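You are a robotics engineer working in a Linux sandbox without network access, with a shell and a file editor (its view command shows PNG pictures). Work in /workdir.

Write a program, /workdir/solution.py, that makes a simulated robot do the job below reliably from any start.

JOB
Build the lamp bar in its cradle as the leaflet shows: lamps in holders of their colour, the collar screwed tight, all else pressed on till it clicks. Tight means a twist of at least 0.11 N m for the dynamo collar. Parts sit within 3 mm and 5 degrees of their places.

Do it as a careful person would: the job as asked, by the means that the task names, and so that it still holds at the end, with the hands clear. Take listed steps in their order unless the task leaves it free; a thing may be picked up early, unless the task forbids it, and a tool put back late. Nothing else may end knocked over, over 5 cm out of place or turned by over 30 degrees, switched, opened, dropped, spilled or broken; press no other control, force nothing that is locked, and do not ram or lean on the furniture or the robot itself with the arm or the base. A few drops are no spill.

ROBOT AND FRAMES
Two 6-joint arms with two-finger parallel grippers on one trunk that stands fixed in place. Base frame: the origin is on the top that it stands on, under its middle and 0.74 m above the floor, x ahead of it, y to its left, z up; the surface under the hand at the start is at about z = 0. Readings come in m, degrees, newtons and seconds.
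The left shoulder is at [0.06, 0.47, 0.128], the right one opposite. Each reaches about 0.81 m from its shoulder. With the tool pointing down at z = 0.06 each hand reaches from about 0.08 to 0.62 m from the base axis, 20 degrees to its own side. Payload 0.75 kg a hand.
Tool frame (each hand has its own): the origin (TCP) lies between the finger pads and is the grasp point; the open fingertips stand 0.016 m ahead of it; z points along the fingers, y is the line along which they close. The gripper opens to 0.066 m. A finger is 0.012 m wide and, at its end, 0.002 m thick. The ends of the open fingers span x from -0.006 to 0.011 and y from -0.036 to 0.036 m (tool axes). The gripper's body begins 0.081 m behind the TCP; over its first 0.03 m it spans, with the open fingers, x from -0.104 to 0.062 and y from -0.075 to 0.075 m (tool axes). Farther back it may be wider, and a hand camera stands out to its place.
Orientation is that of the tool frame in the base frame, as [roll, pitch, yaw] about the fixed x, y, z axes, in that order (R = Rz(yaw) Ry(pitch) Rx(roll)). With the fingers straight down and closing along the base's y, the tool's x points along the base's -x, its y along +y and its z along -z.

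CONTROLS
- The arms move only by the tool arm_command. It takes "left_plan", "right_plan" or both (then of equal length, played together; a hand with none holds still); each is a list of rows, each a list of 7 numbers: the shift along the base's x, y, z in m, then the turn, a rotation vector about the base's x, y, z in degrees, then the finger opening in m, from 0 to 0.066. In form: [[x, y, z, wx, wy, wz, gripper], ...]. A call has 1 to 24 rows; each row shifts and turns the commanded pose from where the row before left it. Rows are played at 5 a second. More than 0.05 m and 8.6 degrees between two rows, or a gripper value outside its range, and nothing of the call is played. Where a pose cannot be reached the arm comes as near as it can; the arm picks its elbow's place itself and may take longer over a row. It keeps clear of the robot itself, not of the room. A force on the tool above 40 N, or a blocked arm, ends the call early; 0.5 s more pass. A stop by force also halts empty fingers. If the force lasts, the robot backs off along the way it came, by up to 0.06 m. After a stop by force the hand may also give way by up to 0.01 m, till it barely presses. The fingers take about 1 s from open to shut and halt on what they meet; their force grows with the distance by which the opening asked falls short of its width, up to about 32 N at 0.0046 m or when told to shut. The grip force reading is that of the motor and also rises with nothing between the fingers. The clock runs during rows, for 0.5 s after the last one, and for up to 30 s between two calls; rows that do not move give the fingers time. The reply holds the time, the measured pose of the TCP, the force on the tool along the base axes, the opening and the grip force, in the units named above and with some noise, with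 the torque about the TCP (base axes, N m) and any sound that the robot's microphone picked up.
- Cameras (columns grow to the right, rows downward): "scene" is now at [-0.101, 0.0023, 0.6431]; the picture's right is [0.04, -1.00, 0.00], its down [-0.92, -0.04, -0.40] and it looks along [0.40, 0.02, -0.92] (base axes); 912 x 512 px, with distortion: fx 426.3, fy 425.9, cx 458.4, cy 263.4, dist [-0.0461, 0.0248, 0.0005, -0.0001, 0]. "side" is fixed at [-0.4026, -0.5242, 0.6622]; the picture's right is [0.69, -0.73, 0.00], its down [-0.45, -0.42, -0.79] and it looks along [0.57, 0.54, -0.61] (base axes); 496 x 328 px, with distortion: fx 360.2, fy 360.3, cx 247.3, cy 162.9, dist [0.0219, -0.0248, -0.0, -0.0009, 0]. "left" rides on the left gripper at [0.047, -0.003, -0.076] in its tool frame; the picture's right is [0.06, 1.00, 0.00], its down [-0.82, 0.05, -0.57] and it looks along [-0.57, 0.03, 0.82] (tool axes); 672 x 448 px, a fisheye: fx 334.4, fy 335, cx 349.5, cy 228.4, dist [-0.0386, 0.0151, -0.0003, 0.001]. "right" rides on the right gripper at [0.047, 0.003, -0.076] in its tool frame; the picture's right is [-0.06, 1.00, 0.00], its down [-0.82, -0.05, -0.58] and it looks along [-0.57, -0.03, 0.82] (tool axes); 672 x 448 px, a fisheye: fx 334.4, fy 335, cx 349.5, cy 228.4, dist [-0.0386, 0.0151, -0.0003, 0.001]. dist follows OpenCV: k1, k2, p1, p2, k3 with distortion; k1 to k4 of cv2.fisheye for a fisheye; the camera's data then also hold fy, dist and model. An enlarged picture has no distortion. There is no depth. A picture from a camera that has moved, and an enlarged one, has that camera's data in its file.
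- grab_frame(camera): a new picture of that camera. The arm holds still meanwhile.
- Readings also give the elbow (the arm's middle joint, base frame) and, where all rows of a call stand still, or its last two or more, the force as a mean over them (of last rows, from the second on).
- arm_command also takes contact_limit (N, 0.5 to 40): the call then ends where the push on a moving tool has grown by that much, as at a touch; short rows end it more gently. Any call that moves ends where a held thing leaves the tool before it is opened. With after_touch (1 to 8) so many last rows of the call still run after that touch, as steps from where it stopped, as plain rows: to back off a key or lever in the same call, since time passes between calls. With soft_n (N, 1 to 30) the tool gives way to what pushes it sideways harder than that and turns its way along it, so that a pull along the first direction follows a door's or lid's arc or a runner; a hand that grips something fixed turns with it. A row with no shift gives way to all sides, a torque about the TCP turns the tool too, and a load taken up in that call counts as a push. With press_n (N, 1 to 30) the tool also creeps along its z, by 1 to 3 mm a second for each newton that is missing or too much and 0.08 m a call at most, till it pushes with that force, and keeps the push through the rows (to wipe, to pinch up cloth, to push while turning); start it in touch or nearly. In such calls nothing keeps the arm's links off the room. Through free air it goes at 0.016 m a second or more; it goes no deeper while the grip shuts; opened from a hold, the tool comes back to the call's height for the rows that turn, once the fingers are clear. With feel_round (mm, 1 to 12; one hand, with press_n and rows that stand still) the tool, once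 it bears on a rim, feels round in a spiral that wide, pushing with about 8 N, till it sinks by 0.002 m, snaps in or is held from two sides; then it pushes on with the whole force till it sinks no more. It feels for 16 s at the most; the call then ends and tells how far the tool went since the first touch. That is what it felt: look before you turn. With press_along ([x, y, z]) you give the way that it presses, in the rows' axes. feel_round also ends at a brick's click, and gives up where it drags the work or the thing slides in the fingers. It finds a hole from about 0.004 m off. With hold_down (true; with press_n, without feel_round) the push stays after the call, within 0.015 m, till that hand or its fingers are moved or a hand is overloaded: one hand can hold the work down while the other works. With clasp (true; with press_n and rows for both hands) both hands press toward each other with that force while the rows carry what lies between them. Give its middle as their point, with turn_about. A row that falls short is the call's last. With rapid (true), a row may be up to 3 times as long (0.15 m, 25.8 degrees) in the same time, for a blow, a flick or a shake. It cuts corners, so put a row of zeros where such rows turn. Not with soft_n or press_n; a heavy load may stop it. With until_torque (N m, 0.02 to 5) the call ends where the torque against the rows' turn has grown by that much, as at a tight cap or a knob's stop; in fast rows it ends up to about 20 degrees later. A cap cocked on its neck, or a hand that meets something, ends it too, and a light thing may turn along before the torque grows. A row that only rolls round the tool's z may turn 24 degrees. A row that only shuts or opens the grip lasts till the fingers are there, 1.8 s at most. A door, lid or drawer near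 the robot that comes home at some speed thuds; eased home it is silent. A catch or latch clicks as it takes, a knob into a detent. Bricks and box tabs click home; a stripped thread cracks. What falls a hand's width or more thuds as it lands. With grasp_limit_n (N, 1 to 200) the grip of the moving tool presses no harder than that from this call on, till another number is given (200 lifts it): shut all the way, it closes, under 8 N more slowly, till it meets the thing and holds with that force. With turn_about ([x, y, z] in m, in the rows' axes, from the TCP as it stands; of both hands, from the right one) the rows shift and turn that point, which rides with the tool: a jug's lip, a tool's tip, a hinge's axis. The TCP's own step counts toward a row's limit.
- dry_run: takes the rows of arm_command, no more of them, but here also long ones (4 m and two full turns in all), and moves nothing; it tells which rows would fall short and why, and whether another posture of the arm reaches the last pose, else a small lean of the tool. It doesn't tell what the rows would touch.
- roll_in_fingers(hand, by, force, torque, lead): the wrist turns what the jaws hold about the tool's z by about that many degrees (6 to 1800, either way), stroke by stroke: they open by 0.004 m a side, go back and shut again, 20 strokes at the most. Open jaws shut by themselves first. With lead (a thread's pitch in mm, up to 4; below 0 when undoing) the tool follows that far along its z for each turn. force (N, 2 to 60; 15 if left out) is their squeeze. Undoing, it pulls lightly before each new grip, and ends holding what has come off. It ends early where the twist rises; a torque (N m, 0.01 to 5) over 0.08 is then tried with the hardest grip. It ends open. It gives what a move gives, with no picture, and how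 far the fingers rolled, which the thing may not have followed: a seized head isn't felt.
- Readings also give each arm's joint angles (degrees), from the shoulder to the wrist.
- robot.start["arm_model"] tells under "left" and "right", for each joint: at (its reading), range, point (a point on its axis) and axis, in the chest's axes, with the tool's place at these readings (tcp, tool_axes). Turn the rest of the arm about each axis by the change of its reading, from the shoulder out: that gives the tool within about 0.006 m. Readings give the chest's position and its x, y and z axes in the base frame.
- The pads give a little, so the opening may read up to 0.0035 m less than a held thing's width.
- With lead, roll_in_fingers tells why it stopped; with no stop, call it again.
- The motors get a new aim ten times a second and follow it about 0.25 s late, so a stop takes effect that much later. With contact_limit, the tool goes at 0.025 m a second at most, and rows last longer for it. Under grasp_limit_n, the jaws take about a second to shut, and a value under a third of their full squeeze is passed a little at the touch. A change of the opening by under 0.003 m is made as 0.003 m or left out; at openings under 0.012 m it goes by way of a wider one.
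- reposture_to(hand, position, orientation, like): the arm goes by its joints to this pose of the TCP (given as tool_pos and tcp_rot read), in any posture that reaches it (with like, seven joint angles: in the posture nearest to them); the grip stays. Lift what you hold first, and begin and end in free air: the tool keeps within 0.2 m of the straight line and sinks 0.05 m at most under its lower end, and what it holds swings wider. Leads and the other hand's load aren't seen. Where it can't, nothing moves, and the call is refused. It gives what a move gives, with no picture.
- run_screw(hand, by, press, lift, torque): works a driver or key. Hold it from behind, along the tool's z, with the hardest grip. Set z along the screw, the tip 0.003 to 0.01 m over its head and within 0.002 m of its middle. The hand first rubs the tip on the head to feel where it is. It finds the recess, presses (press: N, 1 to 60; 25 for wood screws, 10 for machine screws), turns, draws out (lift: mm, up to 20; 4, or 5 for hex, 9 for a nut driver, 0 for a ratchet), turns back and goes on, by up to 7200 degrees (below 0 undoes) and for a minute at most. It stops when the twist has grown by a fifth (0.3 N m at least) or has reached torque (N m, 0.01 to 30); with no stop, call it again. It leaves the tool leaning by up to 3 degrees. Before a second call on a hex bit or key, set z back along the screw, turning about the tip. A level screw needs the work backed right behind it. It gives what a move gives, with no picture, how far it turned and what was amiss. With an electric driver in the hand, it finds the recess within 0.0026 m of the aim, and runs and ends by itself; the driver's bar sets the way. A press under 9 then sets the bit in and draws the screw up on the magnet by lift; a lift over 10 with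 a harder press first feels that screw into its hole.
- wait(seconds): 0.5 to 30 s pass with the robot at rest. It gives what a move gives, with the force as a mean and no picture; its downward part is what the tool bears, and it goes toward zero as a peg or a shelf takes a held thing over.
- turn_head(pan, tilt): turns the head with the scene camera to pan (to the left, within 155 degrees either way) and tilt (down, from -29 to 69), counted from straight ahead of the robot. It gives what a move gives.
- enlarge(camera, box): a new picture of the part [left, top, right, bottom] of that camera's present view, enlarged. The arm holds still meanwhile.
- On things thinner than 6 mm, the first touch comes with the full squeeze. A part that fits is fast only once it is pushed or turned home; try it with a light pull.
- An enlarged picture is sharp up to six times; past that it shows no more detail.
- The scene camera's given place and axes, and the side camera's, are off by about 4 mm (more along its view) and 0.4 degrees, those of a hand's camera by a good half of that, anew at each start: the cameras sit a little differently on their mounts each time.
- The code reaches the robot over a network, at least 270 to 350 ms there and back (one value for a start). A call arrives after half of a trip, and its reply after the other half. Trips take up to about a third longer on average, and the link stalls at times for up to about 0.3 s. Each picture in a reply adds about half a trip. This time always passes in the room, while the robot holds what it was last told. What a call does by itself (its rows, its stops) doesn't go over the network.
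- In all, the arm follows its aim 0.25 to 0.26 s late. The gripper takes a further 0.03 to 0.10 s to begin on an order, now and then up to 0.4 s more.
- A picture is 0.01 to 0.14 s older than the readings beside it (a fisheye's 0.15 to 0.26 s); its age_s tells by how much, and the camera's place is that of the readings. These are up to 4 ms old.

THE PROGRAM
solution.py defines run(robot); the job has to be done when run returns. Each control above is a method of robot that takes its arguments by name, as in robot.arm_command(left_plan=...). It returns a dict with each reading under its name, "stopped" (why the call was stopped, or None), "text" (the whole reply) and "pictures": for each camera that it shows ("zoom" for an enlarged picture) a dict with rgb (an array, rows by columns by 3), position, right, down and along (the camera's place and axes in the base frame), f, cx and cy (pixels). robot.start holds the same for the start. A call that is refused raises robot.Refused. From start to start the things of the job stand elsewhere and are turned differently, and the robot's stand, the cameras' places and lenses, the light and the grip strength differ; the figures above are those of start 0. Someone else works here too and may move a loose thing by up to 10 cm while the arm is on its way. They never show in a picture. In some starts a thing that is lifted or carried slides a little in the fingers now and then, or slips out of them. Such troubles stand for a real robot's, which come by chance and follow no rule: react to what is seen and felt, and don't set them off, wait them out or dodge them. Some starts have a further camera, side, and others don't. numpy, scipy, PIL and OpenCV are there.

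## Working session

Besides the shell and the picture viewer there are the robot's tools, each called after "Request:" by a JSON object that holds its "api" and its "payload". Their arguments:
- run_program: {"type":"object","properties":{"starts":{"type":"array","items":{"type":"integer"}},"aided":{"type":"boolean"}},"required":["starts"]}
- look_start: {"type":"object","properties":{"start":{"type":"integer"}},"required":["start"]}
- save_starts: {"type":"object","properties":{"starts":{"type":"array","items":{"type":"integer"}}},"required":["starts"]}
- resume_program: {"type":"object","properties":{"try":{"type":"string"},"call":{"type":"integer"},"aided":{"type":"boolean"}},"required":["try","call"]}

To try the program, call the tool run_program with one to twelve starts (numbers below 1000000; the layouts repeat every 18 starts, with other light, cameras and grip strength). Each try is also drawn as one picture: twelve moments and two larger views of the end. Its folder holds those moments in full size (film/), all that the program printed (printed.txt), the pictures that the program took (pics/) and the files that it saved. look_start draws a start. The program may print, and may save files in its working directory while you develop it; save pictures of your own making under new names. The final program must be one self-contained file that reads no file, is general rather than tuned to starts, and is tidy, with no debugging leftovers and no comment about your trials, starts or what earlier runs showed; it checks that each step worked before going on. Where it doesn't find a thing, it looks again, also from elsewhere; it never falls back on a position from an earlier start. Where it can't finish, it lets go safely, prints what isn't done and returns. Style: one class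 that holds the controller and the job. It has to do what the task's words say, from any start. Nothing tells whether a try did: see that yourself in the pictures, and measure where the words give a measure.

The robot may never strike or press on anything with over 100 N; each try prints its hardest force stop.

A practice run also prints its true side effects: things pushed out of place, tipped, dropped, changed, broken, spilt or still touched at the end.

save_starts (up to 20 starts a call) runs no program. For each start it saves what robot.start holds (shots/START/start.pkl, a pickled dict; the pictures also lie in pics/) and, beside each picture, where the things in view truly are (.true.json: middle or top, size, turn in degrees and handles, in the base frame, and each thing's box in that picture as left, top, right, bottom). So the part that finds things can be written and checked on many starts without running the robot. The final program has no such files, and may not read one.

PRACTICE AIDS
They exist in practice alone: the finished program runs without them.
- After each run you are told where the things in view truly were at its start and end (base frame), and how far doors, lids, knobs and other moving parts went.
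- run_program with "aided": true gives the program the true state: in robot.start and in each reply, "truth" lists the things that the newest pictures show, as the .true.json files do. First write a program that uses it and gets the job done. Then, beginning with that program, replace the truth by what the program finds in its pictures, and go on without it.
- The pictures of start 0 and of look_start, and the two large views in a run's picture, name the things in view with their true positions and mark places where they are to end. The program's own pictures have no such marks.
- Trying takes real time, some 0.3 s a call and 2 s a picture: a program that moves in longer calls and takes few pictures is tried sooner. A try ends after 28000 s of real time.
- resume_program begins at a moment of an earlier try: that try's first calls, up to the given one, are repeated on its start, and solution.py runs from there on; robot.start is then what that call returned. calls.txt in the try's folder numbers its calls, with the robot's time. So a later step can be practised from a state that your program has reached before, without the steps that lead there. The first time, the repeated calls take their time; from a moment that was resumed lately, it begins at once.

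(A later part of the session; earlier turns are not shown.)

```bash
cd /workdir/dev; cat p3_vision.py
```

```text
# ---------------------------------------------------------------- pictures

# Hues as (log red/green, log blue/green), counted from the hue of the table top.
HUES = {"table": [(0, 0), (0.02, -0.15)], "wood": [(0.12, 0.07), (0.25, 0.03)], "grey": [(-0.14, 0.24)],
        "red": [(0.35, 0.24), (0.6, 0.15), (0.95, 0.1)], "green": [(-0.43, -0.03), (-0.8, -0.3)],
        "yellow": [(-0.1, -0.35), (0.03, -0.5), (0.06, -0.95)], "blue": [(-0.4, 0.66)],
        "orange": [(0.22, -0.2), (0.42, -0.35), (0.52, -0.7)]}
KINDS_BY_COLOUR = {"red": ["red lamp", "cap"], "green": ["green lamp"], "yellow": ["yellow lamp"],
                   "orange": ["collar"], "blue": ["blinker"], "grey": ["lens", "dynamo", "propeller"]}


def project(view, local):
    """Pixels of points that are given in the camera's own frame."""
    flat = local[..., :2] / np.maximum(local[..., 2:], 1e-3)
    if view.model == "fisheye":
        off = norm(local[..., :2])[..., None] + 1e-12
        angle = np.arctan2(off, local[..., 2:])
        flat = local[..., :2] / off * angle * np.polyval([*view.dist[::-1], 1], angle ** 2)
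    elif view.model == "radial":
        k1, k2, p1, p2, k3 = view.dist
        square, x, y = np.minimum(dot(flat, flat), 4)[..., None], flat[..., :1], flat[..., 1:]
        skew = np.concatenate([2 * p1 * x * y + p2 * (square + 2 * x * x),
                               2 * p2 * x * y + p1 * (square + 2 * y * y)], -1)
        flat = flat * np.polyval([k3, k2, k1, 1], square) + skew
    return flat * view.focal + view.centre


def pixels(view, points):
    return project(view, (points - view.pose[:3, 3]) @ view.pose[:3, :3])


def lookup(image, spots):
    """The image's values at pixels (... x 2), zero outside of it."""
    flat = np.asarray(spots, np.float32).reshape(-1, 2)
    rows = np.resize(flat, (len(flat) // 1000 + 1, 1000, 2))
    values = cv2.remap(image, rows, None, cv2.INTER_LINEAR)
    return values.reshape(-1, *image.shape[2:])[:len(flat)].reshape(spots.shape[:-1] + image.shape[2:])


def log_colours(rgb):
    """Hue (two numbers) and brightness of each pixel."""
    red, green, blue = np.moveaxis(np.log(rgb + np.float32(10)), -1, 0)
    return np.stack([red - green, blue - green, (red + green + blue) / 3], -1)


def colour_maps(view, table_hue, grain):
    """For each colour of the shapes, how well each pixel matches it; grain is the pixels to a millimetre."""
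    tone = log_colours(cv2.GaussianBlur(view.rgb.astype(np.float32), (0, 0), max(0.5, 0.15 * grain)))
    first, second = tone[..., 0] - np.float32(table_hue[0]), tone[..., 1] - np.float32(table_hue[1])
    gaps = {name: np.min([np.hypot(first - a, second - b) for a, b in hues], 0) for name, hues in HUES.items()}
    nearest = np.min(list(gaps.values()), 0)
    maps = {name: np.exp((nearest - gap) * 25) for name, gap in gaps.items()}
    total = sum(maps.values())
    maps = {name: share / total for name, share in maps.items()}
    table = (maps["table"] > 0.7) & (view.free > 0)
    light = tone[..., 2] - (np.median(tone[..., 2][table]) if table.mean() > 0.05 else 4.75)
    maps["dark"] = (1 - ramp(light, -0.7, -0.4)) * (1 - maps["wood"])
    maps["brass"] = maps["yellow"] + maps["orange"]
    maps["board"] = maps["grey"] * (1 - ramp(light, 0, 0.2))
    maps["metal"] = maps["grey"] * ramp(light, -0.75, -0.5)
    maps["pale"] = maps["grey"] * ramp(light, -0.3, -0.1)
    window = (2 * int(14 * grain) + 1,) * 2
    around = cv2.blur(maps["pale"] * light, window) / (cv2.blur(maps["pale"], window) + 1e-4)
    brighter = ramp(light - around, -0.02, 0.12)
    maps["white"] = maps["pale"] * (0.4 + 0.6 * brighter)
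    maps["glass"] = maps["grey"] * ramp(light, -0.55, -0.35) * (1 - 0.5 * brighter)
    return {name: share.astype(np.float32) for name, share in maps.items()}


def cover(mask, view, points, margin=0, value=0):
    """Paints over the convex outline of points."""
    local = (points - view.pose[:3, 3]) @ view.pose[:3, :3]
    local = local[local[:, 2] > 0.02]
    if len(local) > 2:
        hull = cv2.convexHull(np.int32(np.clip(project(view, local), -9999, 9999).round()))
        cv2.fillConvexPoly(mask, hull, value)
        if margin >= 1:
            cv2.polylines(mask, [hull], True, value, 2 * int(margin))


def hide(mask, view, thing, pose, margin=0):
    for solid in thing.solids:
        cover(mask, view, carry(pose, np.vstack([solid.skin[::3, :3], solid.rims[:, :3]])), margin)


def likeness(view, thing, poses, halo=1.5 * MM):
    """For each pose, how well the thing's colours show inside its outline and not around it (up to 1)."""
    local = inverse(view.pose) @ poses
    total = weights = 0
    for solid, spots in zip(thing.solids, thing.spots):
        points = carry(local, spots[:, :3])
        normals = spots[:, 3:] @ np.swapaxes(local[..., :3, :3], -1, -2)
        facing = -dot(normals, unit(points))
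        inner, outer = project(view, points), project(view, points + halo * normals)
        front = np.maximum(facing, 0)
        inside = front * lookup(view.free, inner)
        beside = (abs(facing) < 0.3) * lookup(view.free, outer)
        colour = view.maps[solid.colour]
        match = dot(inside, lookup(colour, inner)) / (inside.sum(-1) + 0.1 * front.sum(-1) + 1e-6) * 1.1
        spill = dot(beside, lookup(colour, outer)) / (beside.sum(-1) + 1)
        total, weights = total + solid.weight * (match - 0.6 * spill), weights + solid.weight
    return total / weights


def best_guess(merit, spread, first=600, rounds=5):
    """The steps, drawn within about the spread of zero, for which the merit is highest."""
    chance, spread = np.random.default_rng(1), np.asarray(spread, float)
    steps = chance.normal(size=(first, len(spread))) * spread
    steps[0] = 0
    for round_ in range(rounds + 1):
        merits = merit(steps) - 0.004 * dot(steps / (spread + 1e-9), steps / (spread + 1e-9))
        order = np.argsort(-merits)[:8]
        if round_ == rounds:
            return steps[order[0]], merits[order[0]]
        jitter = chance.normal(size=(112, len(spread))) * spread * 0.4 * 0.65 ** round_
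        steps = np.vstack([steps[order], np.repeat(steps[order], 14, 0) + jitter])


def drawn_outline(view, local, thing):
    """The outline's points, their pixels, the directions across it there and how sure each is to show."""
    points, tangents, trust = outline(thing, inverse(local)[:3, 3])
    spots = project(view, carry(local, points))
    along = project(view, carry(local, points + 0.1 * MM * tangents)) - spots
    return points, spots, unit(along[:, ::-1] * [1, -1]), trust * (carry(local, points)[:, 2] > 0.02)


def edge_merit(view, thing, pose):
    """A function that tells, for poses near the given one, how much of the outline lies on edges (up to 1)."""
    points, _, across, trust = drawn_outline(view, inverse(view.pose) @ pose, thing)
    points, across, trust = (values[::len(points) // 150 + 1] for values in (points, across, trust))
    step = across * max(0.45 * view.grain, 1)

    def merit(poses):
        spots = pixels(view, carry(poses, points))
        ahead, behind = lookup(view.soft, spots + step), lookup(view.soft, spots - step)
        edge, seen = norm(ahead - behind) / (norm(ahead + behind) / 2 + 60), lookup(view.free, spots) * trust
        return dot(seen, 1 - np.exp(-edge / 0.09)) / (seen.sum(-1) + 0.1 * trust.sum() + 1e-6) * 1.1

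    return merit


def find_edges(view, local, thing, reach):
    """Pairs the thing's outline with the strongest edges within reach (pixels) across it."""
    points, spots, across, trust = drawn_outline(view, local, thing)
    offsets = np.linspace(-reach, reach, int(4 * reach) + 5)
    line = spots[:, None] + across[:, None] * offsets[:, None]
    seen = lookup(view.free, line).min(1) > 0.99
    gap = across[:, None] * view.blur
    edge = norm(lookup(view.smooth, line + gap) - lookup(view.smooth, line - gap))
    peak = np.argmax((edge * np.exp(-0.5 * (offsets / reach) ** 2))[:, 1:-1], 1) + 1
    before, top, after = (edge[np.arange(len(peak)), peak + k] for k in (-1, 0, 1))
    found = seen & (top >= before) & (top >= after) & (top > 6)
    offset = offsets[peak] + (offsets[1] - offsets[0]) * (before - after) / np.minimum(
        2 * (before - 2 * top + after), -1e-6)
    weight = trust * np.minimum(top / 25, 1)
    return SimpleNamespace(points=points[found], spots=(spots + across * offset[:, None])[found],
                           across=across[found], weight=weight[found], seen=trust[seen].sum())


def fit_edges(sightings, spread, reaches, start=None):
    """Adjusts numbers, each expected within its spread of zero, till outlines lie on the pictures' edges.

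    sightings(numbers) lists (view, the thing's pose in the camera's frame, thing); reaches are in
    units of each view's blur. Gives the numbers, their information matrix and the share of the
    outlines that found an edge.
    """
    spread = np.asarray(spread, float)
    numbers = np.zeros(len(spread)) if start is None else start
    for reach in reaches:
        pairs = [find_edges(view, local, thing, reach * view.blur) for view, local, thing in sightings(numbers)]

        def misses(values):
            return np.concatenate([dot(project(view, carry(local, pair.points)) - pair.spots, pair.across) / view.blur
                                   for (view, local, _), pair in zip(sightings(values), pairs)])

        miss, trust = misses(numbers), np.concatenate([pair.weight for pair in pairs])
        slopes = np.stack([(misses(numbers + step) - miss) / 0.01 for step in np.diag(spread) * 0.01], -1)
        for scale in (0.5, 0.3, 0.2):
            weight = trust / (1 + (miss / (scale * reach)) ** 2) / max(0.6, 0.25 * reach) ** 2
            information = slopes.T @ (slopes * weight[:, None]) + np.eye(len(spread))
            step = -np.linalg.solve(information, slopes.T @ (miss * weight) + numbers / spread)
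            numbers, miss = numbers + step * spread, miss + slopes @ step
    share = trust[abs(miss) < 0.8].sum() / (sum(pair.seen for pair in pairs) + 5)
    return numbers, information / np.outer(spread, spread), share


def make_view(picture):
    """A picture with its camera, as read; free marks the pixels that nothing known hides."""
    axes = Rotation.from_matrix(np.column_stack([picture["right"], picture["down"], picture["along"]]))
    view = SimpleNamespace(
        rgb=picture["rgb"], model=picture.get("model"), dist=picture.get("dist"),
        focal=np.array([picture["f"], picture.get("fy", picture["f"])]),
        centre=np.array([picture["cx"], picture["cy"]]), read=frame(picture["position"], axes.as_rotvec()),
        free=np.ones(picture["rgb"].shape[:2], np.float32), blur=1.0)
    view.pose = view.read
    view.smooth = cv2.GaussianBlur(view.rgb.astype(np.float32), (0, 0), 0.8)
    return view


def floor_grid(spacing):
    """Points (rows x columns x 3) on the table's plane, all over the robot's surroundings."""
    x, y = np.meshgrid(np.arange(-0.12, 0.72, spacing), np.arange(-0.6, 0.6, spacing), indexing="ij")
    return np.stack([x, y, 0 * x], -1)


def flat_steps(steps):
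    """Poses from three numbers each: a shift along x and y and a turn about z."""
    return frame(steps * [1, 1, 0], steps * [0, 0, 1])


def on_level(view, pixel, height):
    """The point at a height that shows at a pixel."""
    def point(place):
        return np.append(place, height)

    ahead = view.pose[:3, 3] + view.pose[:3, 2] * (height - view.pose[2, 3]) / min(view.pose[2, 2], -0.3)
    return point(least_squares(lambda place: pixels(view, point(place)) - pixel, ahead[:2], x_scale=0.01).x)


def varied(thing, pose, doubts):
    """A function that gives poses from multiples of the doubts: shifts and turns about the thing's middle."""
    middle = pose @ frame(thing.middle)
    return lambda steps: moved(middle, steps @ doubts) @ frame(-thing.middle)


def lay_on_edges(view, thing, pose, doubts, reaches, start=None):
    """The pose, within the doubts, at which a thing's outline lies on edges; and the share of it that does."""
    posed = varied(thing, pose, doubts)
    steps, _, share = fit_edges(lambda steps: [(view, inverse(view.pose) @ posed(steps), thing)],
                                np.ones(len(doubts)), reaches, start)
    return posed(steps), share - 0.004 * steps @ steps


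def locate(view, thing, pose, doubts, tries=600):
    """A thing's pose within the doubts, its merit (up to 2) by colours and edges, and its share on edges."""
    posed, on_edges = varied(thing, pose, doubts), edge_merit(view, thing, pose)
    steps = best_guess(lambda steps: likeness(view, thing, posed(steps)) + on_edges(posed(steps)),
                       np.ones(len(doubts)), tries)[0]
    pose, share = lay_on_edges(view, thing, pose, doubts, (4, 3, 2), steps)
    return pose, likeness(view, thing, pose) + edge_merit(view, thing, pose)(pose) - 0.004 * steps @ steps, share


def locate_held(view, kind, pose, tool):
    """The pose of a part that is pinched about where it was, or else has slid or swung between the fingers."""
    thing, (x, y, z) = PARTS[kind], tool[:3, :3].T
    spin = [3 * DEG * pose[:3, 2]] * (kind == "propeller")

    def play(slide, swing):
        return doubts([slide * x, 0.5 * MM * y, slide * z], [swing * y, 0.7 * DEG * x, 0.7 * DEG * z] + spin)

    kept, share = lay_on_edges(view, thing, pose, play(1.2 * MM, 1.2 * DEG), (10, 7, 5, 3, 2, 2))
    options = [(share + 0.12, kept)]
    for swing in np.array([0, -12, 12, -26, 26]) * DEG:
        found = locate(view, thing, varied(thing, pose, doubts(turns=[y]))(np.array([swing])), play(4 * MM, 5 * DEG))[0]
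        found, share = lay_on_edges(view, thing, found, play(2 * MM, 4 * DEG), (4, 3, 2, 2))
        options.append((share - 0.1 * abs(swing), found))
    LOG[:] = options
    return max(options, key=lambda option: option[0])[::-1]


LOG = []


def doubts(shifts=(), turns=()):
    return np.array([[*shift, 0, 0, 0] for shift in shifts] + [[0, 0, 0, *turn] for turn in turns])


def pin_roll(view, pose):
    """The dynamo's turn about its axis, from the step between its two pins, and how well they repeat."""
    near = np.zeros_like(view.free)
    cover(near, view, carry(pose, np.vstack([0.012 * circle(12) + z * EZ for z in (0, -0.01)])), value=1)
    brass = cv2.GaussianBlur(view.maps["brass"] * near, (0, 0), 0.3 * view.grain)
    spots, rolls = np.argwhere(brass > 0.05)[:, ::-1], np.arange(-90, 90, 0.25) * DEG
    pins = pixels(view, carry(pose @ turned(EZ, rolls), np.array([[0, 6, -4], [0, -6, -4]]) * MM))
    shown = lookup(brass, spots)
    repeats = lookup(brass, spots + (pins[:, 0] - pins[:, 1])[:, None]) @ shown / (shown @ shown / 2 + 1)
    return rolls[repeats.argmax()], repeats.max()
```

```bash
cd /workdir/dev; cat p4_control.py
```

```text
# ---------------------------------------------------------------- the controller and the job

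# Where a hand looks from to calibrate its arm: a place beside the bar (for the left hand), then in degrees
# the heading that it leans toward (counted from its shoulder's), how far it leans, and its roll.
CALIBRATION_POSES = [(0.0, 0.14, 0.15, 0, 10, 0), (0.0, -0.06, 0.11, 0, 40, 0), (0.02, 0.08, 0.11, 70, 40, 20),
                     (0.06, 0.04, 0.12, 30, 20, 150), (0.07, 0.14, 0.11, -70, 40, -10),
                     (0.06, 0.18, 0.20, -20, 35, -150), (0.08, 0.15, 0.12, 140, 20, -70)]
HOVER = 0.035
COLLAR_TORQUE, COLLAR_PITCH = 0.19, 2


class Trouble(Exception):
    """A step did not work out."""


@dataclass(eq=False)
class Part:
    """A part as last seen: how well it was recognised, how well its colours show, and how often it gave trouble."""
    kind: str
    pose: np.ndarray
    merit: float = 1.5
    shows: float = 0.6
    failures: int = 0


class LampBarBuilder:
    PARKED = np.array([5, -15, 95, 0, 90, 0]) * DEG
    # Expected errors of an arm: its joints' zeros, its foot's pose and its camera's pose on the hand.
    ARM_SPREAD = np.array([2 * DEG] * 6 + [6 * MM, 6 * MM, 3 * MM] + [0.5 * DEG] * 3
                          + [2.2 * MM, 2.2 * MM, 3.5 * MM] + [0.25 * DEG] * 3)

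    def __init__(self, robot):
        self.robot, self.reply = robot, robot.start
        self.wide = {name: make_view(robot.start["pictures"][name]) for name in ("scene", *SIDE)}
        self.mount = {hand: inverse(self.read_pose(hand)) @ self.wide[hand].read for hand in SIDE}
        self.aim = {hand: self.joints(hand) - joint_give(self.joints(hand))[0] for hand in SIDE}
        self.opening, self.strain = dict.fromkeys(SIDE, FULLY_OPEN), dict.fromkeys(SIDE, 0)
        self.errors = {hand: np.zeros(18) for hand in SIDE}
        self.fixes = {hand: [] for hand in SIDE}
        self.scene_error, self.table_hue = np.eye(4), {}
        self.furniture, self.leaflet = {}, None
        self.loose, self.fitted, self.held, self.heard = [], [], None, ""
        self.chance, self.restlessness = np.random.default_rng(0), 0

    # ------------------------------------------------------------ moving

    def call(self, control, **arguments):
        reply = getattr(self.robot, control)(**arguments)
        self.heard += reply["text"].partition("heard:")[2].split("\n")[0]
        if "left_tool_pos" in reply:
            self.reply = reply
        return reply

    def joints(self, hand):
        return np.delete(self.reply[hand + "_joint angles"], 2) * DEG

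    def read_pose(self, hand):
        turn = Rotation.from_euler("xyz", self.reply[hand + "_tcp_rot"], degrees=True)
        return frame(self.reply[hand + "_tool_pos"], turn.as_rotvec())

    @staticmethod
    def foot(hand, errors):
        return frame(SHOULDER[hand]) @ nudge(errors[6:12]) @ frame(-SHOULDER[hand])

    def true_pose(self, hand, joints, errors=None):
        """Where the tool truly is at these joint readings."""
        errors = self.errors[hand] if errors is None else errors
        return self.foot(hand, errors) @ tool_pose(hand, joints + errors[:6])

    def postures(self, hand, tool):
        """The joint readings (... x 2 x 6) at which the tool truly has these poses."""
        return solve_arm(hand, inverse(self.foot(hand, self.errors[hand])) @ tool) - self.errors[hand][:6]

    def posture(self, hand, tool, like=None):
        """Of the postures for a tool pose, the one nearest to the given or the present one."""
        like = self.joints(hand) if like is None else like
        options = self.postures(hand, tool)
        if np.isnan(options).any():
            raise Trouble("a pose is out of reach")
        options = like + (options - like + np.pi) % (2 * np.pi) - np.pi
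        return options[np.argmin(norm(options - like))]

    def tool(self, hand):
        """Where the tool truly is now."""
        joints = self.joints(hand)
        return self.true_pose(hand, joints) @ inverse(tool_pose(hand, joints)) @ self.read_pose(hand)

    def play(self, hand, rows, **options):
        rows = np.reshape(rows, (-1, 6))
        plan = np.column_stack([rows[:, :3], rows[:, 3:] / DEG, np.full(len(rows), self.opening[hand])]).tolist()
        for first in range(0, len(plan), 24):
            if self.call("arm_command", **{hand + "_plan": plan[first:first + 24]}, **options)["stopped"]:
                break
        return self.reply["stopped"]

    def drive(self, hand, aims, pace=1.0, **options):
        """Takes the motors' aim through joint angles, in rows that use the given share of what a row may do."""
        aims = [self.aim[hand], *aims]
        fine = np.vstack([np.linspace(a, b, 40, endpoint=False) for a, b in zip(aims, aims[1:])] + aims[-1:])
        poses = tool_pose(hand, fine)
        steps = difference(poses[:-1], poses[1:])
        effort = np.max([norm(steps[:, :3]) / 0.042, norm(steps[:, 3:]) / (7.8 * DEG),
                         abs(np.diff(fine, axis=0)).max(1) / (10 * DEG)], 0) + 1e-9
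        effort = np.append(0, np.cumsum(effort))
        marks = np.linspace(0, effort[-1], int(effort[-1] / pace) + 2)
        poses = tool_pose(hand, np.stack([np.interp(marks, effort, column) for column in fine.T], -1))
        self.aim[hand] = aims[-1]
        return self.play(hand, difference(poses[:-1], poses[1:]), **options)

    def follow(self, hand, postures, pace=1.0, strain=0):
        """Moves through postures, leading each joint by its sag, its friction and at the end a strain.

        Without strain the arm is taken to be free, so its place at the end tells anew where the aim lies.
        """
        before = self.joints(hand)
        sag, stick = joint_give(before)
        lead, aims = np.clip(self.aim[hand] - self.strain[hand] - (before - sag), -stick, stick), []
        for joints, share in zip(postures, np.arange(1, len(postures) + 1) / len(postures)):
            sag, stick = joint_give(joints)
            lead = np.clip(lead + 6 * (joints - before), -stick, stick)
            aims.append(joints - sag + lead + share * strain + (1 - share) * self.strain[hand])
            before = joints
        stopped, self.strain[hand] = self.drive(hand, aims, pace), strain
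        if stopped or not np.any(strain):
            off = self.joints(hand) - postures[-1]
            self.aim[hand] = self.aim[hand] - strain + off - 0.4 * np.clip(off, -0.25 * DEG, 0.25 * DEG)
            self.strain[hand] = 0
        return stopped

    def line(self, hand, goal, pace=0.6, strain=0):
        """Moves the tool straight to a pose."""
        start, joints = self.tool(hand), self.joints(hand)
        step, postures = difference(start, goal), [self.posture(hand, start)]
        count = int(max(norm(step[:3]) / 0.015, norm(step[3:]) / (8 * DEG))) + 1
        for share in np.arange(1, count + 1) / count:
            postures.append(self.posture(hand, moved(start, share * step), postures[-1]))
        return self.follow(hand, np.array(postures[1:]) + joints - postures[0], pace, strain)

    def miss(self, hand, goal, point=np.zeros(3)):
        """From where a point of the tool is to where it should be."""
        return (carry(goal, point[None]) - carry(self.tool(hand), point[None]))[0]

    def settle(self, hand, goal, tolerance=0.8 * MM, point=np.zeros(3), tries=6):
        """Corrects the tool's place till a point of it is within the tolerance; tells how far off it stays."""
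        for _ in range(tries):
            if norm(self.miss(hand, goal, point)) < tolerance:
                break
            self.line(hand, goal)
        return norm(self.miss(hand, goal, point))

    def grip(self, hand, opening, **options):
        self.opening[hand] = float(np.clip(opening, 0, FULLY_OPEN))
        self.play(hand, np.zeros(6), **options)
        return self.reply[hand + "_gripper_width"]

    # ------------------------------------------------------------ keeping clear

    def surroundings(self, without=None):
        """Everything that stands about, as (shape, pose)."""
        return (self.fixtures() + [(LEAFLET, self.leaflet)]
                + [(PARTS[part.kind], part.pose) for part in self.loose + self.fitted if part is not without]
                + self.robot_body())

    def gaps(self, points, things):
        """How far points are from the table, its ends and the things, up to a few centimetres."""
        inside = carry(inverse(self.furniture["bar"]), points)
        gaps = np.min([points[..., 2], TABLE[0, 0] - inside[..., 0], TABLE[0, 1] + 0.01 - abs(inside[..., 1])], 0)
        for thing, pose in things:
            corners = carry(pose, thing.hull)
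            low, high = corners.min(0) - 0.03, corners.max(0) + 0.03
            near = (points[..., 2] < high[2]) & (points[..., 0] > low[0]) & (points[..., 0] < high[0])
            near &= (points[..., 1] > low[1]) & (points[..., 1] < high[1])
            if near.any():
                gaps[near] = np.minimum(gaps[near], thing.gap((points[near] - pose[:3, 3]) @ pose[:3, :3]))
        return gaps

    def clearance(self, hand, postures, opening, things, load=None):
        """For each posture, the least room that the arm has to spare; its bulkier parts need more."""
        points = hand_points(round(opening, 3))
        needs = 9 * MM * ramp(-points[:, 2], 0, 0.08)
        if load is not None:
            points, needs = np.vstack([points, load]), np.append(needs, np.zeros(len(load)))
        elbow, wrist, tool = arm_links(hand, postures + self.errors[hand][:6])
        forearm = elbow[:, None] + (wrist - elbow)[:, None] * np.linspace(0, 1, 8)[:, None]
        gaps = self.gaps(np.concatenate([carry(self.foot(hand, self.errors[hand]) @ tool, points), forearm], 1), things)
        return (gaps - np.append(needs, np.full(8, 0.028))).min(1)

    def route(self, hand, start, goal, opening, load=None):
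        """Postures that lead from one to another with room to spare, or None."""
        def raised(joints, rise):
            tool, postures = self.true_pose(hand, joints), [joints]
            for height in np.arange(0.02, rise + MM, 0.02):
                postures.append(self.posture(hand, shifted(tool, height * EZ), postures[-1]))
            return postures

        things = self.surroundings()
        ends = self.clearance(hand, np.array([start, goal]), opening, things, load)
        for by_home in False, True:
            for rise in 0, 0.04, 0.08, 0.14, 0.2:
                try:
                    up, down = raised(start, rise), raised(goal, rise)[::-1]
                except Trouble:
                    break
                middle = (up[-1] + down[0]) / 2
                corners = up + [np.concatenate([middle[:1], self.PARKED[1:3], middle[3:]])] * by_home + down
                path = np.vstack([np.linspace(a, b, int(abs(b - a).max() / (3 * DEG)) + 1, endpoint=False)
                                  for a, b in zip(corners, corners[1:])] + [goal])
                away = norm(self.true_pose(hand, path)[:, None, :3, 3] - self.true_pose(hand, path[[0, -1]])[:, :3, 3])
                wanted = np.minimum(0.02, (ends - 2 * MM + 0.2 * away).min(1))
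                if (self.clearance(hand, path, opening, things, load) > wanted).all() and joint_room(path).min() > 0:
                    return corners[1:]
        return None

    def travel(self, hand, goal):
        """Takes an arm to a posture by a clear way."""
        load = carry(self.held.in_hand, PARTS[self.held.kind].cloud) if self.held else None
        width = max(self.opening[hand], self.reply[hand + "_gripper_width"])
        for _ in range(3):
            path = self.route(hand, self.joints(hand), goal, width, load)
            if path is None:
                raise Trouble("no clear way for the arm")
            if self.follow(hand, path):
                raise Trouble(self.reply["stopped"])
            if abs(self.joints(hand) - goal).max() < 4 * DEG:
                return
        raise Trouble("the arm does not get there")

    def park(self, hand):
        if abs(self.joints(hand) - self.PARKED).max() > 4 * DEG:
            self.travel(hand, self.PARKED)
```

```bash
cd /workdir/dev; cat p5_seeing.py
```

```text
    # ------------------------------------------------------------ looking

    def camera_error(self, camera):
        """What turns a camera's pose as it is read into its true one."""
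        if camera == "scene":
            return self.scene_error
        read = self.read_pose(camera) @ self.mount[camera]
        return self.tool(camera) @ self.mount[camera] @ nudge(self.errors[camera][12:]) @ inverse(read)

    def camera_now(self, camera):
        """The camera's wide view as it stands now, without a new picture."""
        wide = self.wide[camera]
        if camera in SIDE:
            wide.read = self.read_pose(camera) @ self.mount[camera]
        wide.pose = self.camera_error(camera) @ wide.read
        return wide

    def look(self, camera, target=None, width=0.2):
        """A new picture; with a target, an enlarged one that takes in about that width around it."""
        if target is None:
            view = make_view(self.call("grab_frame", camera=camera)["pictures"][camera])
            self.wide[camera] = view
        else:
            wide = self.camera_now(camera)
            size = np.array(wide.rgb.shape[1::-1])
            share = np.clip(width / norm(target - wide.pose[:3, 3]) * wide.focal[0] / size[0], 1 / 6, 0.9)
            corner = np.clip(pixels(wide, target) - share * size / 2, 0, size * (1 - share))
            box = [int(value) for value in (*corner, *(corner + share * size))]
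            view = make_view(self.call("enlarge", camera=camera, box=box)["pictures"]["zoom"])
        view.camera, view.pose = camera, self.camera_error(camera) @ view.read
        self.mask_robot(view)
        if camera not in self.table_hue:
            self.table_hue[camera] = self.learn_table_hue(view)
        distance = view.pose[2, 3] / max(-view.pose[2, 2], 0.5) if target is None else norm(target - view.pose[:3, 3])
        view.grain = view.focal[0] / distance * MM
        view.maps = colour_maps(view, self.table_hue[camera], view.grain)
        view.soft = cv2.GaussianBlur(view.smooth, (0, 0), 0.3 * view.grain)
        if view.grain > 5:
            view.blur = view.grain / 5
            view.smooth = cv2.GaussianBlur(view.smooth, (0, 0), 0.6 * view.blur)
        return view

    def mask_robot(self, view):
        for hand in SIDE:
            tool, margin = self.tool(hand), 0.012 if view.camera == hand else 0.003
            for piece in hand_pieces(self.reply[hand + "_gripper_width"])[5 if view.camera == hand else 0:]:
                cover(view.free, view, carry(tool, piece_points(piece, 0.01)), margin * view.focal[0])
            if view.camera != hand:
                elbow, wrist, _ = arm_links(hand, self.joints(hand) + self.errors[hand][:6])
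                ball = 0.035 * np.vstack([circle(8), EZ, -EZ])
                for start, end in (SHOULDER[hand], elbow), (elbow, wrist):
                    cover(view.free, view, np.vstack([start + ball, end + ball]))
        for thing, pose in self.robot_body():
            hide(view.free, view, thing, pose)

    @staticmethod
    def robot_body():
        return [(TRUNK, np.eye(4))] + [(ARM_FOOT, frame(SHOULDER[hand] * [1, 1, 0])) for hand in SIDE]

    def learn_table_hue(self, view):
        spots = pixels(view, floor_grid(0.01)[15:-15, 20:-20])
        tones = lookup(log_colours(cv2.blur(view.rgb, (3, 3))), spots)[lookup(view.free, spots) > 0.99]
        hue = self.table_hue.get("scene", np.median(tones[:, :2], 0))
        for reach in 0.14, 0.1, 0.08, 0.08:
            hue = np.median(np.vstack([hue, tones[norm(tones[:, :2] - hue) < reach, :2]]), 0)
        return hue

    # ------------------------------------------------------------ the workplace

    def find_bar(self, view):
        """The bar's pose, roughly, from the row of its coloured holders."""
        grid = floor_grid(2 * MM) + HOLDER_Z * MM * EZ
        spots = pixels(view, grid)
        plan = {name: cv2.blur(lookup(view.maps[name] * view.free, spots), (5, 5))
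                for name in ("red", "green", "yellow", "pale")}
        options = []
        for heading in np.arange(-45, 46) * DEG:
            score = sum(np.roll(plan[colour], np.int32(np.round([y * np.sin(heading) / 2, -y * np.cos(heading) / 2])),
                                (0, 1)) for y, colour in HOLDERS + [(0, "pale")])
            score = cv2.blur(score, (3, 3))
            options.append((score.max(), heading, *grid.reshape(-1, 3)[score.argmax(), :2]))
        score, heading, x, y = max(options)
        if score < 3:
            raise Trouble("the bar is not to be seen")
        return frame((x, y, 0), heading * EZ)

    def find_racks(self, view):
        """The racks' poses, roughly, from the dark wood beside the cradle."""
        grid = floor_grid(4 * MM) + 6 * MM * EZ
        wood = view.maps["wood"] * view.free
        cover(wood, view, carry(self.furniture["bar"], FURNITURE["bar"].hull), 2)
        patch = np.stack(np.meshgrid(*[np.arange(-40, 41) * 4 * MM] * 2, [3 * MM], indexing="ij"), -1)[:, :, 0]
        for name in "lamp rack", "plug rack":
            plan, options = lookup(wood, pixels(view, grid)), []
            for heading in np.arange(-90, 90, 3) * DEG:
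                gap = FURNITURE[name].solids[0].gap(carry(turned(EZ, -heading), patch))
                score = cv2.filter2D(plan, -1, np.float32((gap < 0) - 0.5 * (gap > 0) * (gap < 0.012)))
                options.append((score.max(), heading, *grid.reshape(-1, 3)[score.argmax(), :2]))
            _, heading, x, y = max(options)
            self.furniture[name] = frame((x, y, 0), heading * EZ)
            cover(wood, view, carry(self.furniture[name], FURNITURE[name].hull), 1)

    def find_leaflet(self, view):
        """The leaflet's pose from where its foot ends the table's hue."""
        def poses(steps):
            return self.furniture["bar"] @ frame(0.25 * EX) @ flat_steps(steps) @ LEAFLET_LEAN

        def merit(steps):
            shows = [lookup(view.maps["table"], pixels(view, carry(poses(steps), points))).mean(-1)
                     for points in (border * [1, 1 + 2 * reach, 1] - reach * 0.42 * EZ for reach in (0.01, 0.03))]
            hidden = lookup(view.maps["table"], pixels(view, carry(poses(steps), border * [1, 0.98, 1] + 0.004 * EZ)))
            return np.mean(shows, 0) - hidden.mean(-1)

        border = np.vstack([np.linspace(-0.21 * EY, 0.21 * EY, 30)]
                           + [np.linspace(0 * EZ, 0.1 * EZ, 12) + side * 0.21 * EY for side in (1, -1)])
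        self.leaflet = poses(best_guess(merit, (0.02, 0.02, 4 * DEG), first=3000)[0])

    def fit_furniture(self, views, with_camera):
        """Lays the outlines of the racks, and with the camera's own error also the bar's, on the pictures."""
        names = list(FURNITURE)

        def sightings(numbers):
            error = moved(self.wide["scene"].pose, numbers[:6]) @ inverse(self.wide["scene"].pose)
            return [(view, inverse(error @ view.pose) @ self.furniture[name] @ flat_steps(steps), FURNITURE[name])
                    for view in views for name, steps in zip(names, numbers[6:].reshape(-1, 3))]

        spread = np.array([4 * MM, 4 * MM, 7 * MM] + [0.4 * DEG] * 3 + [10 * MM, 10 * MM, 3 * DEG] * 3)
        spread[:9] *= 1 if with_camera else 1e-4
        numbers = fit_edges(sightings, spread, (12, 9, 6, 4, 3, 2))[0]
        for name, steps in zip(names, numbers[6:].reshape(-1, 3)):
            self.furniture[name] = self.furniture[name] @ flat_steps(steps)
        error = moved(self.wide["scene"].pose, numbers[:6]) @ inverse(self.wide["scene"].pose)
        self.scene_error = error @ self.scene_error
        for view in views + [self.wide["scene"]]:
            view.pose = self.scene_error @ view.read

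    def map_workplace(self):
        """Finds the bar, the racks and the leaflet, and calibrates the head's camera on them."""
        view = self.look("scene")
        self.furniture["bar"] = self.find_bar(view)
        self.find_racks(view)
        self.fit_furniture([self.look("scene", (self.furniture["bar"] @ [x, y, 0, 1])[:3], 0.36)
                            for x in (0.0, 0.13) for y in (0.16, -0.12)], with_camera=True)
        self.find_leaflet(view)

    # ------------------------------------------------------------ calibrating the arms

    def locate_camera(self, hand):
        """Measures a hand camera's true pose on the furniture, and with it learns the arm's errors anew."""
        view, joints = self.look(hand), self.joints(hand)
        for part in self.loose:
            hide(view.free, view, PARTS[part.kind], part.pose, 2)
        doubt = np.array([6 * MM] * 3 + [2.5 * DEG] * 3) / (1 + len(self.fixes[hand])) ** 0.7
        bar = self.furniture["bar"]
        rough = best_guess(lambda steps: likeness(view, SOCKETS, view.pose @ inverse(view.pose @ nudge(steps)) @ bar),
                           doubt, first=2000)[0]

        def sightings(steps):
            return [(view, inverse(view.pose @ nudge(steps)) @ pose, FURNITURE[name])
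                    for name, pose in self.furniture.items()]

        steps, information, share = fit_edges(sightings, 3 * doubt, (8, 6, 4, 3, 2, 2), rough)
        self.trace("camera", steps / ([MM] * 3 + [DEG] * 3), share)
        if share < 0.3:
            return
        scatter = np.linalg.inv(information) + np.diag([0.25 * MM] * 3 + [0.06 * DEG] * 3) ** 2
        slack = inverse(tool_pose(hand, joints)) @ self.read_pose(hand)
        self.fixes[hand].append((joints, slack, view.pose @ nudge(steps), np.linalg.cholesky(np.linalg.inv(scatter)).T))
        self.learn_errors(hand)

    def learn_errors(self, hand):
        joints, slack, seen, weights = map(np.array, zip(*self.fixes[hand]))

        def misses(scaled):
            errors = scaled * self.ARM_SPREAD
            camera = self.true_pose(hand, joints, errors) @ slack @ self.mount[hand] @ nudge(errors[12:])
            return np.append(weights @ difference(np.eye(4), inverse(seen) @ camera)[..., None], scaled)

        fit = least_squares(misses, self.errors[hand] / self.ARM_SPREAD, loss="soft_l1", f_scale=2.5)
        self.errors[hand] = fit.x * self.ARM_SPREAD

    def calibrate_arm(self, hand):
        """Looks at the furniture from postures that differ in every joint."""
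        side = -SIDE[hand]
        for x, y, z, heading, lean, roll in CALIBRATION_POSES:
            place = (self.furniture["bar"] @ [x, side * y, z, 1])[:3]
            tool = leaning(place, bearing(SHOULDER[hand] - place) + side * heading * DEG, lean * DEG, side * roll * DEG)
            joints = self.postures(hand, tool)[0]
            if joint_room(joints) > 2 * DEG and self.clearance(hand, joints[None], 0.066, self.surroundings()) > 0.02:
                with suppress(Trouble):
                    self.travel(hand, joints)
                    self.locate_camera(hand)
        self.park(hand)
        if len(self.fixes[hand]) < 4:
            raise Trouble(f"the {hand} arm could not be calibrated")

    # ------------------------------------------------------------ finding the parts

    def fixtures(self):
        return [(FURNITURE[name], pose) for name, pose in self.furniture.items()]

    def come_to_rest(self, thing, pose, eye):
        """Slides a pose along the line of sight till the thing rests on the table or the furniture."""
        sight = unit(eye - (pose @ [*thing.middle, 1])[:3])
        poses = shifted(pose, np.outer(np.arange(-0.02, 0.045, 0.5 * MM), sight))
        points = carry(poses, thing.cloud)
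        clear = (self.gaps(points, self.fixtures()).min(1) > -1.2 * MM) & (points[..., 2].min(1) > -0.25 * MM)
        return poses[np.argmax(clear)] if clear.any() else pose

    def may_lean(self, thing, pose):
        """Whether a thing lies so near to an edge of the furniture that it may be propped up on it."""
        feet = (carry(pose, thing.cloud) * [1, 1, 0])[::3, None] + 4 * MM * circle(6)
        heights = np.arange(3, 30, 3) * MM
        solid = self.gaps(feet.reshape(-1, 1, 3) + heights[:, None] * EZ, self.fixtures()) < 0
        return bool(np.ptp(solid.sum(1)) > 0)

    def rest_doubts(self, kind, pose, shift, turn):
        """The ways in which a resting part's pose may be off."""
        axis, leans = pose[:3, 2], self.may_lean(PARTS[kind], pose)
        if abs(axis[2]) > 0.7:
            turns = [turn * axis] * (kind in FITTING_TURNS) + [7 * DEG * EX, 7 * DEG * EY] * leans
        else:
            roll = 45 * DEG * (kind == "dynamo") + 18 * DEG * (kind == "blinker" and leans)
            turns = [turn * EZ, (9 if leans else 0.3) * DEG * unit(np.cross(EZ, axis)), roll * axis]
        return doubts(np.diag([shift, shift, shift * (0.8 if leans else 0.4)]), [way for way in turns if way.any()])

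    def refit(self, view, kind, pose, shift, tries):
        """A resting part's pose, near a given one, as a view shows it, and its merit."""
        for _ in range(1 + self.may_lean(PARTS[kind], pose)):
            pose, merit, _ = locate(view, PARTS[kind], pose, self.rest_doubts(kind, pose, shift, 8 * DEG), tries)
        return pose, merit

    def match(self, view, spot, kind):
        """The resting pose in which a kind of part best explains what shows near a spot, and its merit."""
        thing, eye = PARTS[kind], view.pose[:3, 3]
        options = []
        for tilt, roll, odds in RESTS[kind]:
            rest = turned(EY, tilt * DEG) @ turned(EZ, roll * DEG) @ frame(-thing.middle)
            height = -carry(rest, thing.hull)[:, 2].min()
            place = spot + (eye - spot) * (height - spot[2]) / (eye[2] - spot[2])
            for heading in np.arange(4 if 45 < tilt < 135 else 1) * 90 * DEG:
                def poses(steps):
                    return frame(place) @ flat_steps(steps + [0, 0, heading]) @ rest

                steps, merit = best_guess(lambda steps: likeness(view, thing, poses(steps)),
                                          (5 * MM, 5 * MM, 30 * DEG), first=150, rounds=3)
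                options.append((merit + odds, odds, poses(steps)))
        options.sort(key=lambda option: -option[0])
        results = []
        for merit, odds, pose in options[:4]:
            if merit > options[0][0] - 0.2:
                pose, merit = self.refit(view, kind, self.come_to_rest(thing, pose, eye), 1.5 * MM, 300)
                results.append((merit + odds, self.come_to_rest(thing, pose, eye)))
        return max(results, key=lambda result: result[0])

    def unexplained(self, view):
        """For each colour, where it shows on the table though nothing known is there."""
        open_ = np.zeros_like(view.free)
        cover(open_, view, carry(self.furniture["bar"], np.linspace(TABLE, np.roll(TABLE, 1, 0), 20).reshape(-1, 3) * 0.96),
              value=1)
        open_ *= view.free
        cover(open_, view, carry(self.leaflet, LEAFLET.hull), 2 * view.grain)
        known = [(SOCKETS, self.furniture["bar"])] + [(PARTS[part.kind], part.pose) for part in self.loose + self.fitted]
        for thing, pose in known:
            hide(open_, view, thing, pose, 2.5 * view.grain)
        off_board = np.ones_like(open_)
        cover(off_board, view, carry(self.furniture["bar"], BOARD.rims[:, :3]), 3 * view.grain)
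        shown = {**view.maps, "grey": view.maps["grey"] * np.maximum(off_board, view.maps["white"] > 0.8)}
        return {colour: np.uint8(shown[colour] * open_ > 0.5) for colour in KINDS_BY_COLOUR}

    def survey(self, camera="scene", least=1.05):
        """Brings the list of loose parts up to date: drops those that are gone and identifies new ones."""
        view = self.look(camera)
        self.loose = [part for part in self.loose if not self.is_gone(view, part)]
        closeups, tried = [], np.ones(view.free.shape, np.uint8)
        for _ in range(32):
            masks = self.unexplained(view)
            wanted = [colour for colour, kinds in KINDS_BY_COLOUR.items() if any(map(self.still_needed, kinds))]
            depths = {colour: cv2.distanceTransform(masks[colour] * tried, cv2.DIST_L2, 3) for colour in wanted}
            colour = max(depths, key=lambda name: depths[name].max())
            if depths[colour].max() < max(3.5 * view.grain, 1.5):
                break
            row, column = np.unravel_index(depths[colour].argmax(), tried.shape)
            labels = cv2.connectedComponents(masks[colour])[1]
            blob = np.argwhere(labels == labels[row, column])[:, ::-1]
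            near = blob[norm(blob - [column, row]) < 18 * view.grain]
            options = [(0, None, None, None)]
            for kind in filter(self.still_needed, KINDS_BY_COLOUR[colour]):
                if kind != "propeller" or np.ptp(blob, axis=0).max() > 70 * view.grain:
                    spot = on_level(view, (blob if kind == "propeller" else near).mean(0), 0.012)
                    closeup = self.closeup(camera, closeups, spot, 0.085 if kind == "propeller" else 0.04)
                    options.append((*self.match(closeup, spot, kind), kind, closeup))
            merit, pose, kind, closeup = max(options, key=lambda option: option[0])
            cv2.circle(tried, (int(column), int(row)), int(6 * view.grain), 0, -1)
            if kind:
                self.trace("found", closeup, kind, pose, pose, merit, pose[:3, 3] / MM)
            if merit > least:
                self.loose.append(Part(kind, pose, merit, likeness(view, PARTS[kind], pose)))
            else:
                tried[tuple((blob if np.ptp(blob, axis=0).max() > 170 * view.grain else near).T[::-1])] = 0
        for kind in KIT:
            ranked = sorted(self.loose_parts(kind), key=lambda part: part.failures * 0.2 - part.merit)
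            self.loose = [part for part in self.loose if part not in ranked[self.still_needed(kind):]]

    def loose_parts(self, kind):
        return [part for part in self.loose if part.kind == kind]

    def still_needed(self, kind):
        return KIT[kind] - sum(part.kind == kind for part in self.fitted)

    def closeup(self, camera, closeups, spot, radius):
        """An enlarged picture that takes in a spot; one of those given, if it does."""
        for view in closeups[-3:]:
            if lookup(np.ones_like(view.free), pixels(view, spot + radius * circle(8))).min() > 0.99:
                return view
        closeups[:] = closeups[-2:] + [self.look(camera, spot, max(0.26 if camera == "scene" else 0, 3.8 * radius))]
        return closeups[-1]

    @staticmethod
    def is_gone(view, part):
        thing = PARTS[part.kind]
        in_view = lookup(view.free, pixels(view, carry(part.pose, thing.cloud))).mean() > 0.8
        return in_view and likeness(view, thing, part.pose) < part.shows - 0.2

    def search(self, kind):
        """Looks for a kind of part: again from the head, and then with the hands from all over the table."""
        for hand in SIDE:
            self.park(hand)
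        self.survey()
        for (x, y), hand in product([(0.2, 0.1), (0.3, 0.33), (0.08, 0.2), (0.4, 0.1), (0.45, 0.4), (-0.03, 0.17)], SIDE):
            if self.loose_parts(kind):
                return
            place = np.array([x, -SIDE[hand] * y, 0.2])
            with suppress(Trouble):
                tool = leaning(place, bearing(SHOULDER[hand] - place), 25 * DEG, np.pi)
                self.travel(hand, self.posture(hand, tool))
                self.survey(hand, 1.0)
            self.park(hand)
        if not self.loose_parts(kind):
            self.survey(least=0.8)
```

```bash
cd /workdir/dev; cat p6_plan.py
```

```text
    # ------------------------------------------------------------ planning

    @staticmethod
    def pinch_width(kind, grasp):
        across = abs(grasp[1, 1]) > 0.7 or kind != "blinker"
        return (PINCH[kind][2] if across else 14) * MM

    def grasps(self, kind, pose, things, to_fit):
        """Ways to pinch a part where it rests, as (cost, the tool's pose in the part's frame)."""
        low, high, _ = np.array(PINCH[kind]) * MM
        up = pose[2, :3]
        if abs(up[2]) < 0.7:
            headings, leans = bearing(up) + np.array([0, -15, 15]) * DEG, [40, 45, 52, 60, 75, 90, 105, 120, 135]
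        else:
            headings, leans = np.arange(12) * 30 * DEG, np.array([0, 25, 45]) if up[2] > 0 else [180, 155, 135]
        if kind == "blinker":
            headings = np.unique(np.round(headings / (90 * DEG)) % 4) * 90 * DEG
        heights, depths = np.meshgrid(np.arange(low + MM, high + 4 * MM, MM), np.arange(0, 0.021, MM))
        axis = np.outer(np.arange(low + MM / 2, high, MM), EZ)
        found = []
        for heading, lean in product(headings, leans):
            if to_fit and lean > (0 if kind == "collar" else 60):
                continue
            grasps = (frame(np.outer(heights, EZ)) @ leaning((0, 0, 0), heading, lean * DEG, 0)
                      @ frame(np.outer(depths - FINGERTIP, EZ)))
            x, _, z = np.moveaxis(carry(inverse(grasps), axis), -1, 0)
            touches = ramp(np.minimum(FINGERTIP - z, 5 * MM + 0.32 * (FINGERTIP - z) - abs(x)), 0, 2.5 * MM)
            width = self.pinch_width(kind, grasps[0])
            tips = carry(grasps, np.array(list(product((-5 * MM, 6 * MM), (-width / 2, width / 2), [FINGERTIP]))))
            room = self.gaps(carry(pose, tips), things).min(1)
            fine = (room > 1.0 * MM) & (tips[..., 2].min(1) > (low + 1.5 * MM if to_fit or kind == "lens" else -1))
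            cost = (4 / (touches.sum(1) + 0.1) + 0.3 * (1 - ramp(room, 0, 2.5 * MM)) + 20 * abs(depths.ravel() - 0.007)
                    + 0.2 * to_fit * (1 - ramp(tips[..., 2].min(1) - low, 0, 4 * MM)))
            best = np.argmin(np.where(fine, cost, np.inf))
            if fine[best] and touches[best].sum() > 2:
                skew = abs((pose @ grasps[best])[2, 1])
                found += [(cost[best] + 2 * skew, grasps[best] @ turned(EZ, roll)) for roll in (0, np.pi)]
        return found

    def reach(self, hand, tools, openings, things, press=False):
        """For tool poses that are come at from above: the cost (inf if not possible) and posture of each."""
        postures = self.postures(hand, tools)
        hover = self.postures(hand, above(tools, HOVER))
        room = np.minimum(joint_room(postures), joint_room(hover))
        postures = np.nan_to_num(postures)
        cost = (2 * (1 - ramp(room, 2 * DEG, 15 * DEG)) + 0.6 * (1 - ramp(abs(postures[..., 4]), 5 * DEG, 25 * DEG))
                + 0.15 * norm(postures[..., [3, 5]]) + 1.5 * (1 - ramp(postures[..., 2], 25 * DEG, 70 * DEG)))
        if press:
            cost += 60 * norm(joint_loads(hand, postures, np.zeros(3), -EZ) / STIFFNESS)
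        cost[(room < 3 * DEG) | (abs(np.nan_to_num(hover) - postures).max(-1) > 40 * DEG)] = np.inf
        postures, cost = postures[np.arange(len(cost)), cost.argmin(1)], cost.min(1)
        fine = np.isfinite(cost)
        if fine.any():
            spare = np.min([self.clearance(hand, postures[fine], opening, things) for opening in openings], 0)
            raised = self.clearance(hand, self.postures_near(hand, above(tools[fine], 4 * MM), postures[fine]),
                                    max(openings), things)
            cost[fine] += np.where(spare > 0.3 * MM, 2 * (1 - ramp(raised, 0, 4.5 * MM)), np.inf)
        return cost, postures

    def postures_near(self, hand, tools, like):
        options = self.postures(hand, tools)
        return options[np.arange(len(like)), np.nan_to_num(norm(options - like[:, None]), nan=99).argmin(1)]

    def picks(self, kind, pose, things, to_fit, hands=SIDE):
        """Ways to pick a part up, the best first."""
        grasps, found = self.grasps(kind, pose, things, to_fit), []
        for hand, extra in product(hands, (0.016, 0.008) if grasps else ()):
            poses = np.array([grasp for _, grasp in grasps])
            width = max(self.pinch_width(kind, grasp) for grasp in poses)
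            costs, postures = self.reach(hand, pose @ poses, (width, width + extra), things)
            found += [SimpleNamespace(cost=cost + own + 0.5 * (extra < 0.01), hand=hand, grasp=grasp, posture=posture,
                                      opening=width + extra, rest=None)
                      for cost, posture, (own, grasp) in zip(costs, postures, grasps) if np.isfinite(cost)]
        for pick in found:
            pick.cost += self.restlessness * self.chance.random()
        return sorted(found, key=lambda pick: pick.cost)

    def best_fit(self, kind, hand, grasp, seat, things):
        """The best way to bring a part so held to its seat: (cost, the part's pose there, posture)."""
        turns = np.array(FITTING_TURNS.get(kind, range(0, 360, 15))) * DEG
        poses, width = seat @ turned(EZ, turns), self.pinch_width(kind, grasp)
        costs, postures = self.reach(hand, poses @ grasp, (width + 0.008,), things, press=True)
        return costs.min(), poses[costs.argmin()], postures[costs.argmin()]

    def plan_direct(self, kind, pose, seat, things):
        """The best pick from which a part can go straight to its seat, or None."""
        best = None
        for pick in self.picks(kind, pose, things, to_fit=True):
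            if best and pick.cost > best.cost:
                break
            pick.cost += self.best_fit(kind, pick.hand, pick.grasp, seat, things)[0]
            if np.isfinite(pick.cost) and (best is None or pick.cost < best.cost):
                best = pick
        return best

    def free_spots(self, hand, things):
        """A few places on the table, with room around them, where a hand works well."""
        grid = floor_grid(0.02).reshape(-1, 3)
        inside = carry(inverse(self.furniture["bar"]), grid)
        grid = grid[(abs(inside[:, 1]) < 0.36) & (inside[:, 0] > -0.2) & (inside[:, 0] < 0.17)]
        room = np.min([thing.gap(carry(inverse(pose), grid + 5 * MM * EZ)) for thing, pose in things], 0)
        cost = (abs(norm(grid[:, :2] - SHOULDER[hand][:2]) - 0.38) + 0.5 * norm(grid - self.furniture["bar"][:3, 3])
                - 4 * np.minimum(room, 0.065))
        spots = []
        for spot in grid[room > 0.03][np.argsort(cost[room > 0.03])]:
            if len(spots) < 4 and all(norm(spot - other) > 0.07 for other in spots):
                spots.append(spot)
        return spots

    @staticmethod
    def rests(kind, grasp, spot, tilt, hand):
        """Poses in which a part so held may be put down at a spot; a lying one has its top toward a shoulder."""
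        thing, level = PARTS[kind], 90 * DEG - bearing(grasp[:3, 1])
        headings = bearing(SHOULDER[hand] - spot) + np.array([0, -25, 25] if tilt else range(0, 360, 45)) * DEG
        poses = [turned(EZ, heading) @ turned(EY, tilt) @ turned(EZ, level + roll) @ frame(-thing.middle)
                 for heading in headings for roll in (0, np.pi)]
        return [shifted(pose, spot - carry(pose, thing.hull)[:, 2].min() * EZ) for pose in poses]

    def yet_to_come(self, kind):
        """The parts, as (shape, pose), that are not fitted now but will be by the time of a kind's step."""
        earlier = takewhile(lambda step: all(other != kind for other, _, _ in step), STEPS)
        return [(PARTS[other], self.seat(y, z)) for step in earlier for other, y, z in step if self.still_needed(other)]

    def plan_move(self, kind, pose, seat, things):
        """The best pick, with the pose to put the part down in, that makes it easier to fit; or None."""
        picks = self.picks(kind, pose, things, to_fit=False)
        stands, things = kind in ("collar", "propeller"), things + self.yet_to_come(kind)
        for tilt in [0, 90 * DEG] if stands else [90 * DEG]:
            options = []
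            for hand in SIDE:
                spots = self.free_spots(hand, things)
                for pick in [pick for pick in picks if pick.hand == hand][:10]:
                    options += self.put_downs(kind, pick, spots, tilt, things)
            options.sort(key=lambda option: option.cost)
            if options and stands and tilt:
                return options[0]
            tried = []
            for option in options:
                if len(tried) < 8 and not any(np.allclose(option.rest[:3, 2:], pose, atol=5e-3) for pose in tried):
                    tried.append(option.rest[:3, 2:])
                    if self.plan_direct(kind, option.rest, seat, things):
                        return option
        return None

    def put_downs(self, kind, pick, spots, tilt, things):
        """The pick, once for each pose in which it can put its part down at one of the spots."""
        width = self.pinch_width(kind, pick.grasp)
        ranked = [(0.1 * rank + 0.1 * (hand != pick.hand), rest) for rank, spot in enumerate(spots) for hand in SIDE
                  if 0.25 < norm(spot - SHOULDER[hand]) < 0.6 for rest in self.rests(kind, pick.grasp, spot, tilt, hand)]
        if not ranked:
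            return []
        tools = shifted(np.array([rest for _, rest in ranked]), MM * EZ) @ pick.grasp
        costs, postures = self.reach(pick.hand, tools, (width + 0.01,), things)
        return [SimpleNamespace(**{**vars(pick), "cost": pick.cost + cost + own, "rest": rest, "rest_posture": posture})
                for (own, rest), cost, posture in zip(ranked, costs, postures) if np.isfinite(cost)]

    def choose(self, kind, seat):
        """The part to handle next for a seat and how: straight to the seat if any can, else to a better place."""
        parts = self.loose_parts(kind)
        for planner in self.plan_direct, self.plan_move:
            plans = []
            for part in sorted(parts, key=lambda part: part.failures + norm(part.pose[:3, 3] - seat[:3, 3])):
                pick = planner(kind, part.pose, seat, self.surroundings(without=part))
                if pick:
                    plans.append((pick.cost + part.failures, part, pick))
                if len(plans) == (3 if planner == self.plan_direct else 1):
                    break
            if plans:
                return min(plans, key=lambda plan: plan[0])[1:]
        raise Trouble(f"no way to take a {kind}")

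    def seat(self, y, z):
        return self.furniture["bar"] @ frame((0, y * MM, z * MM))
```

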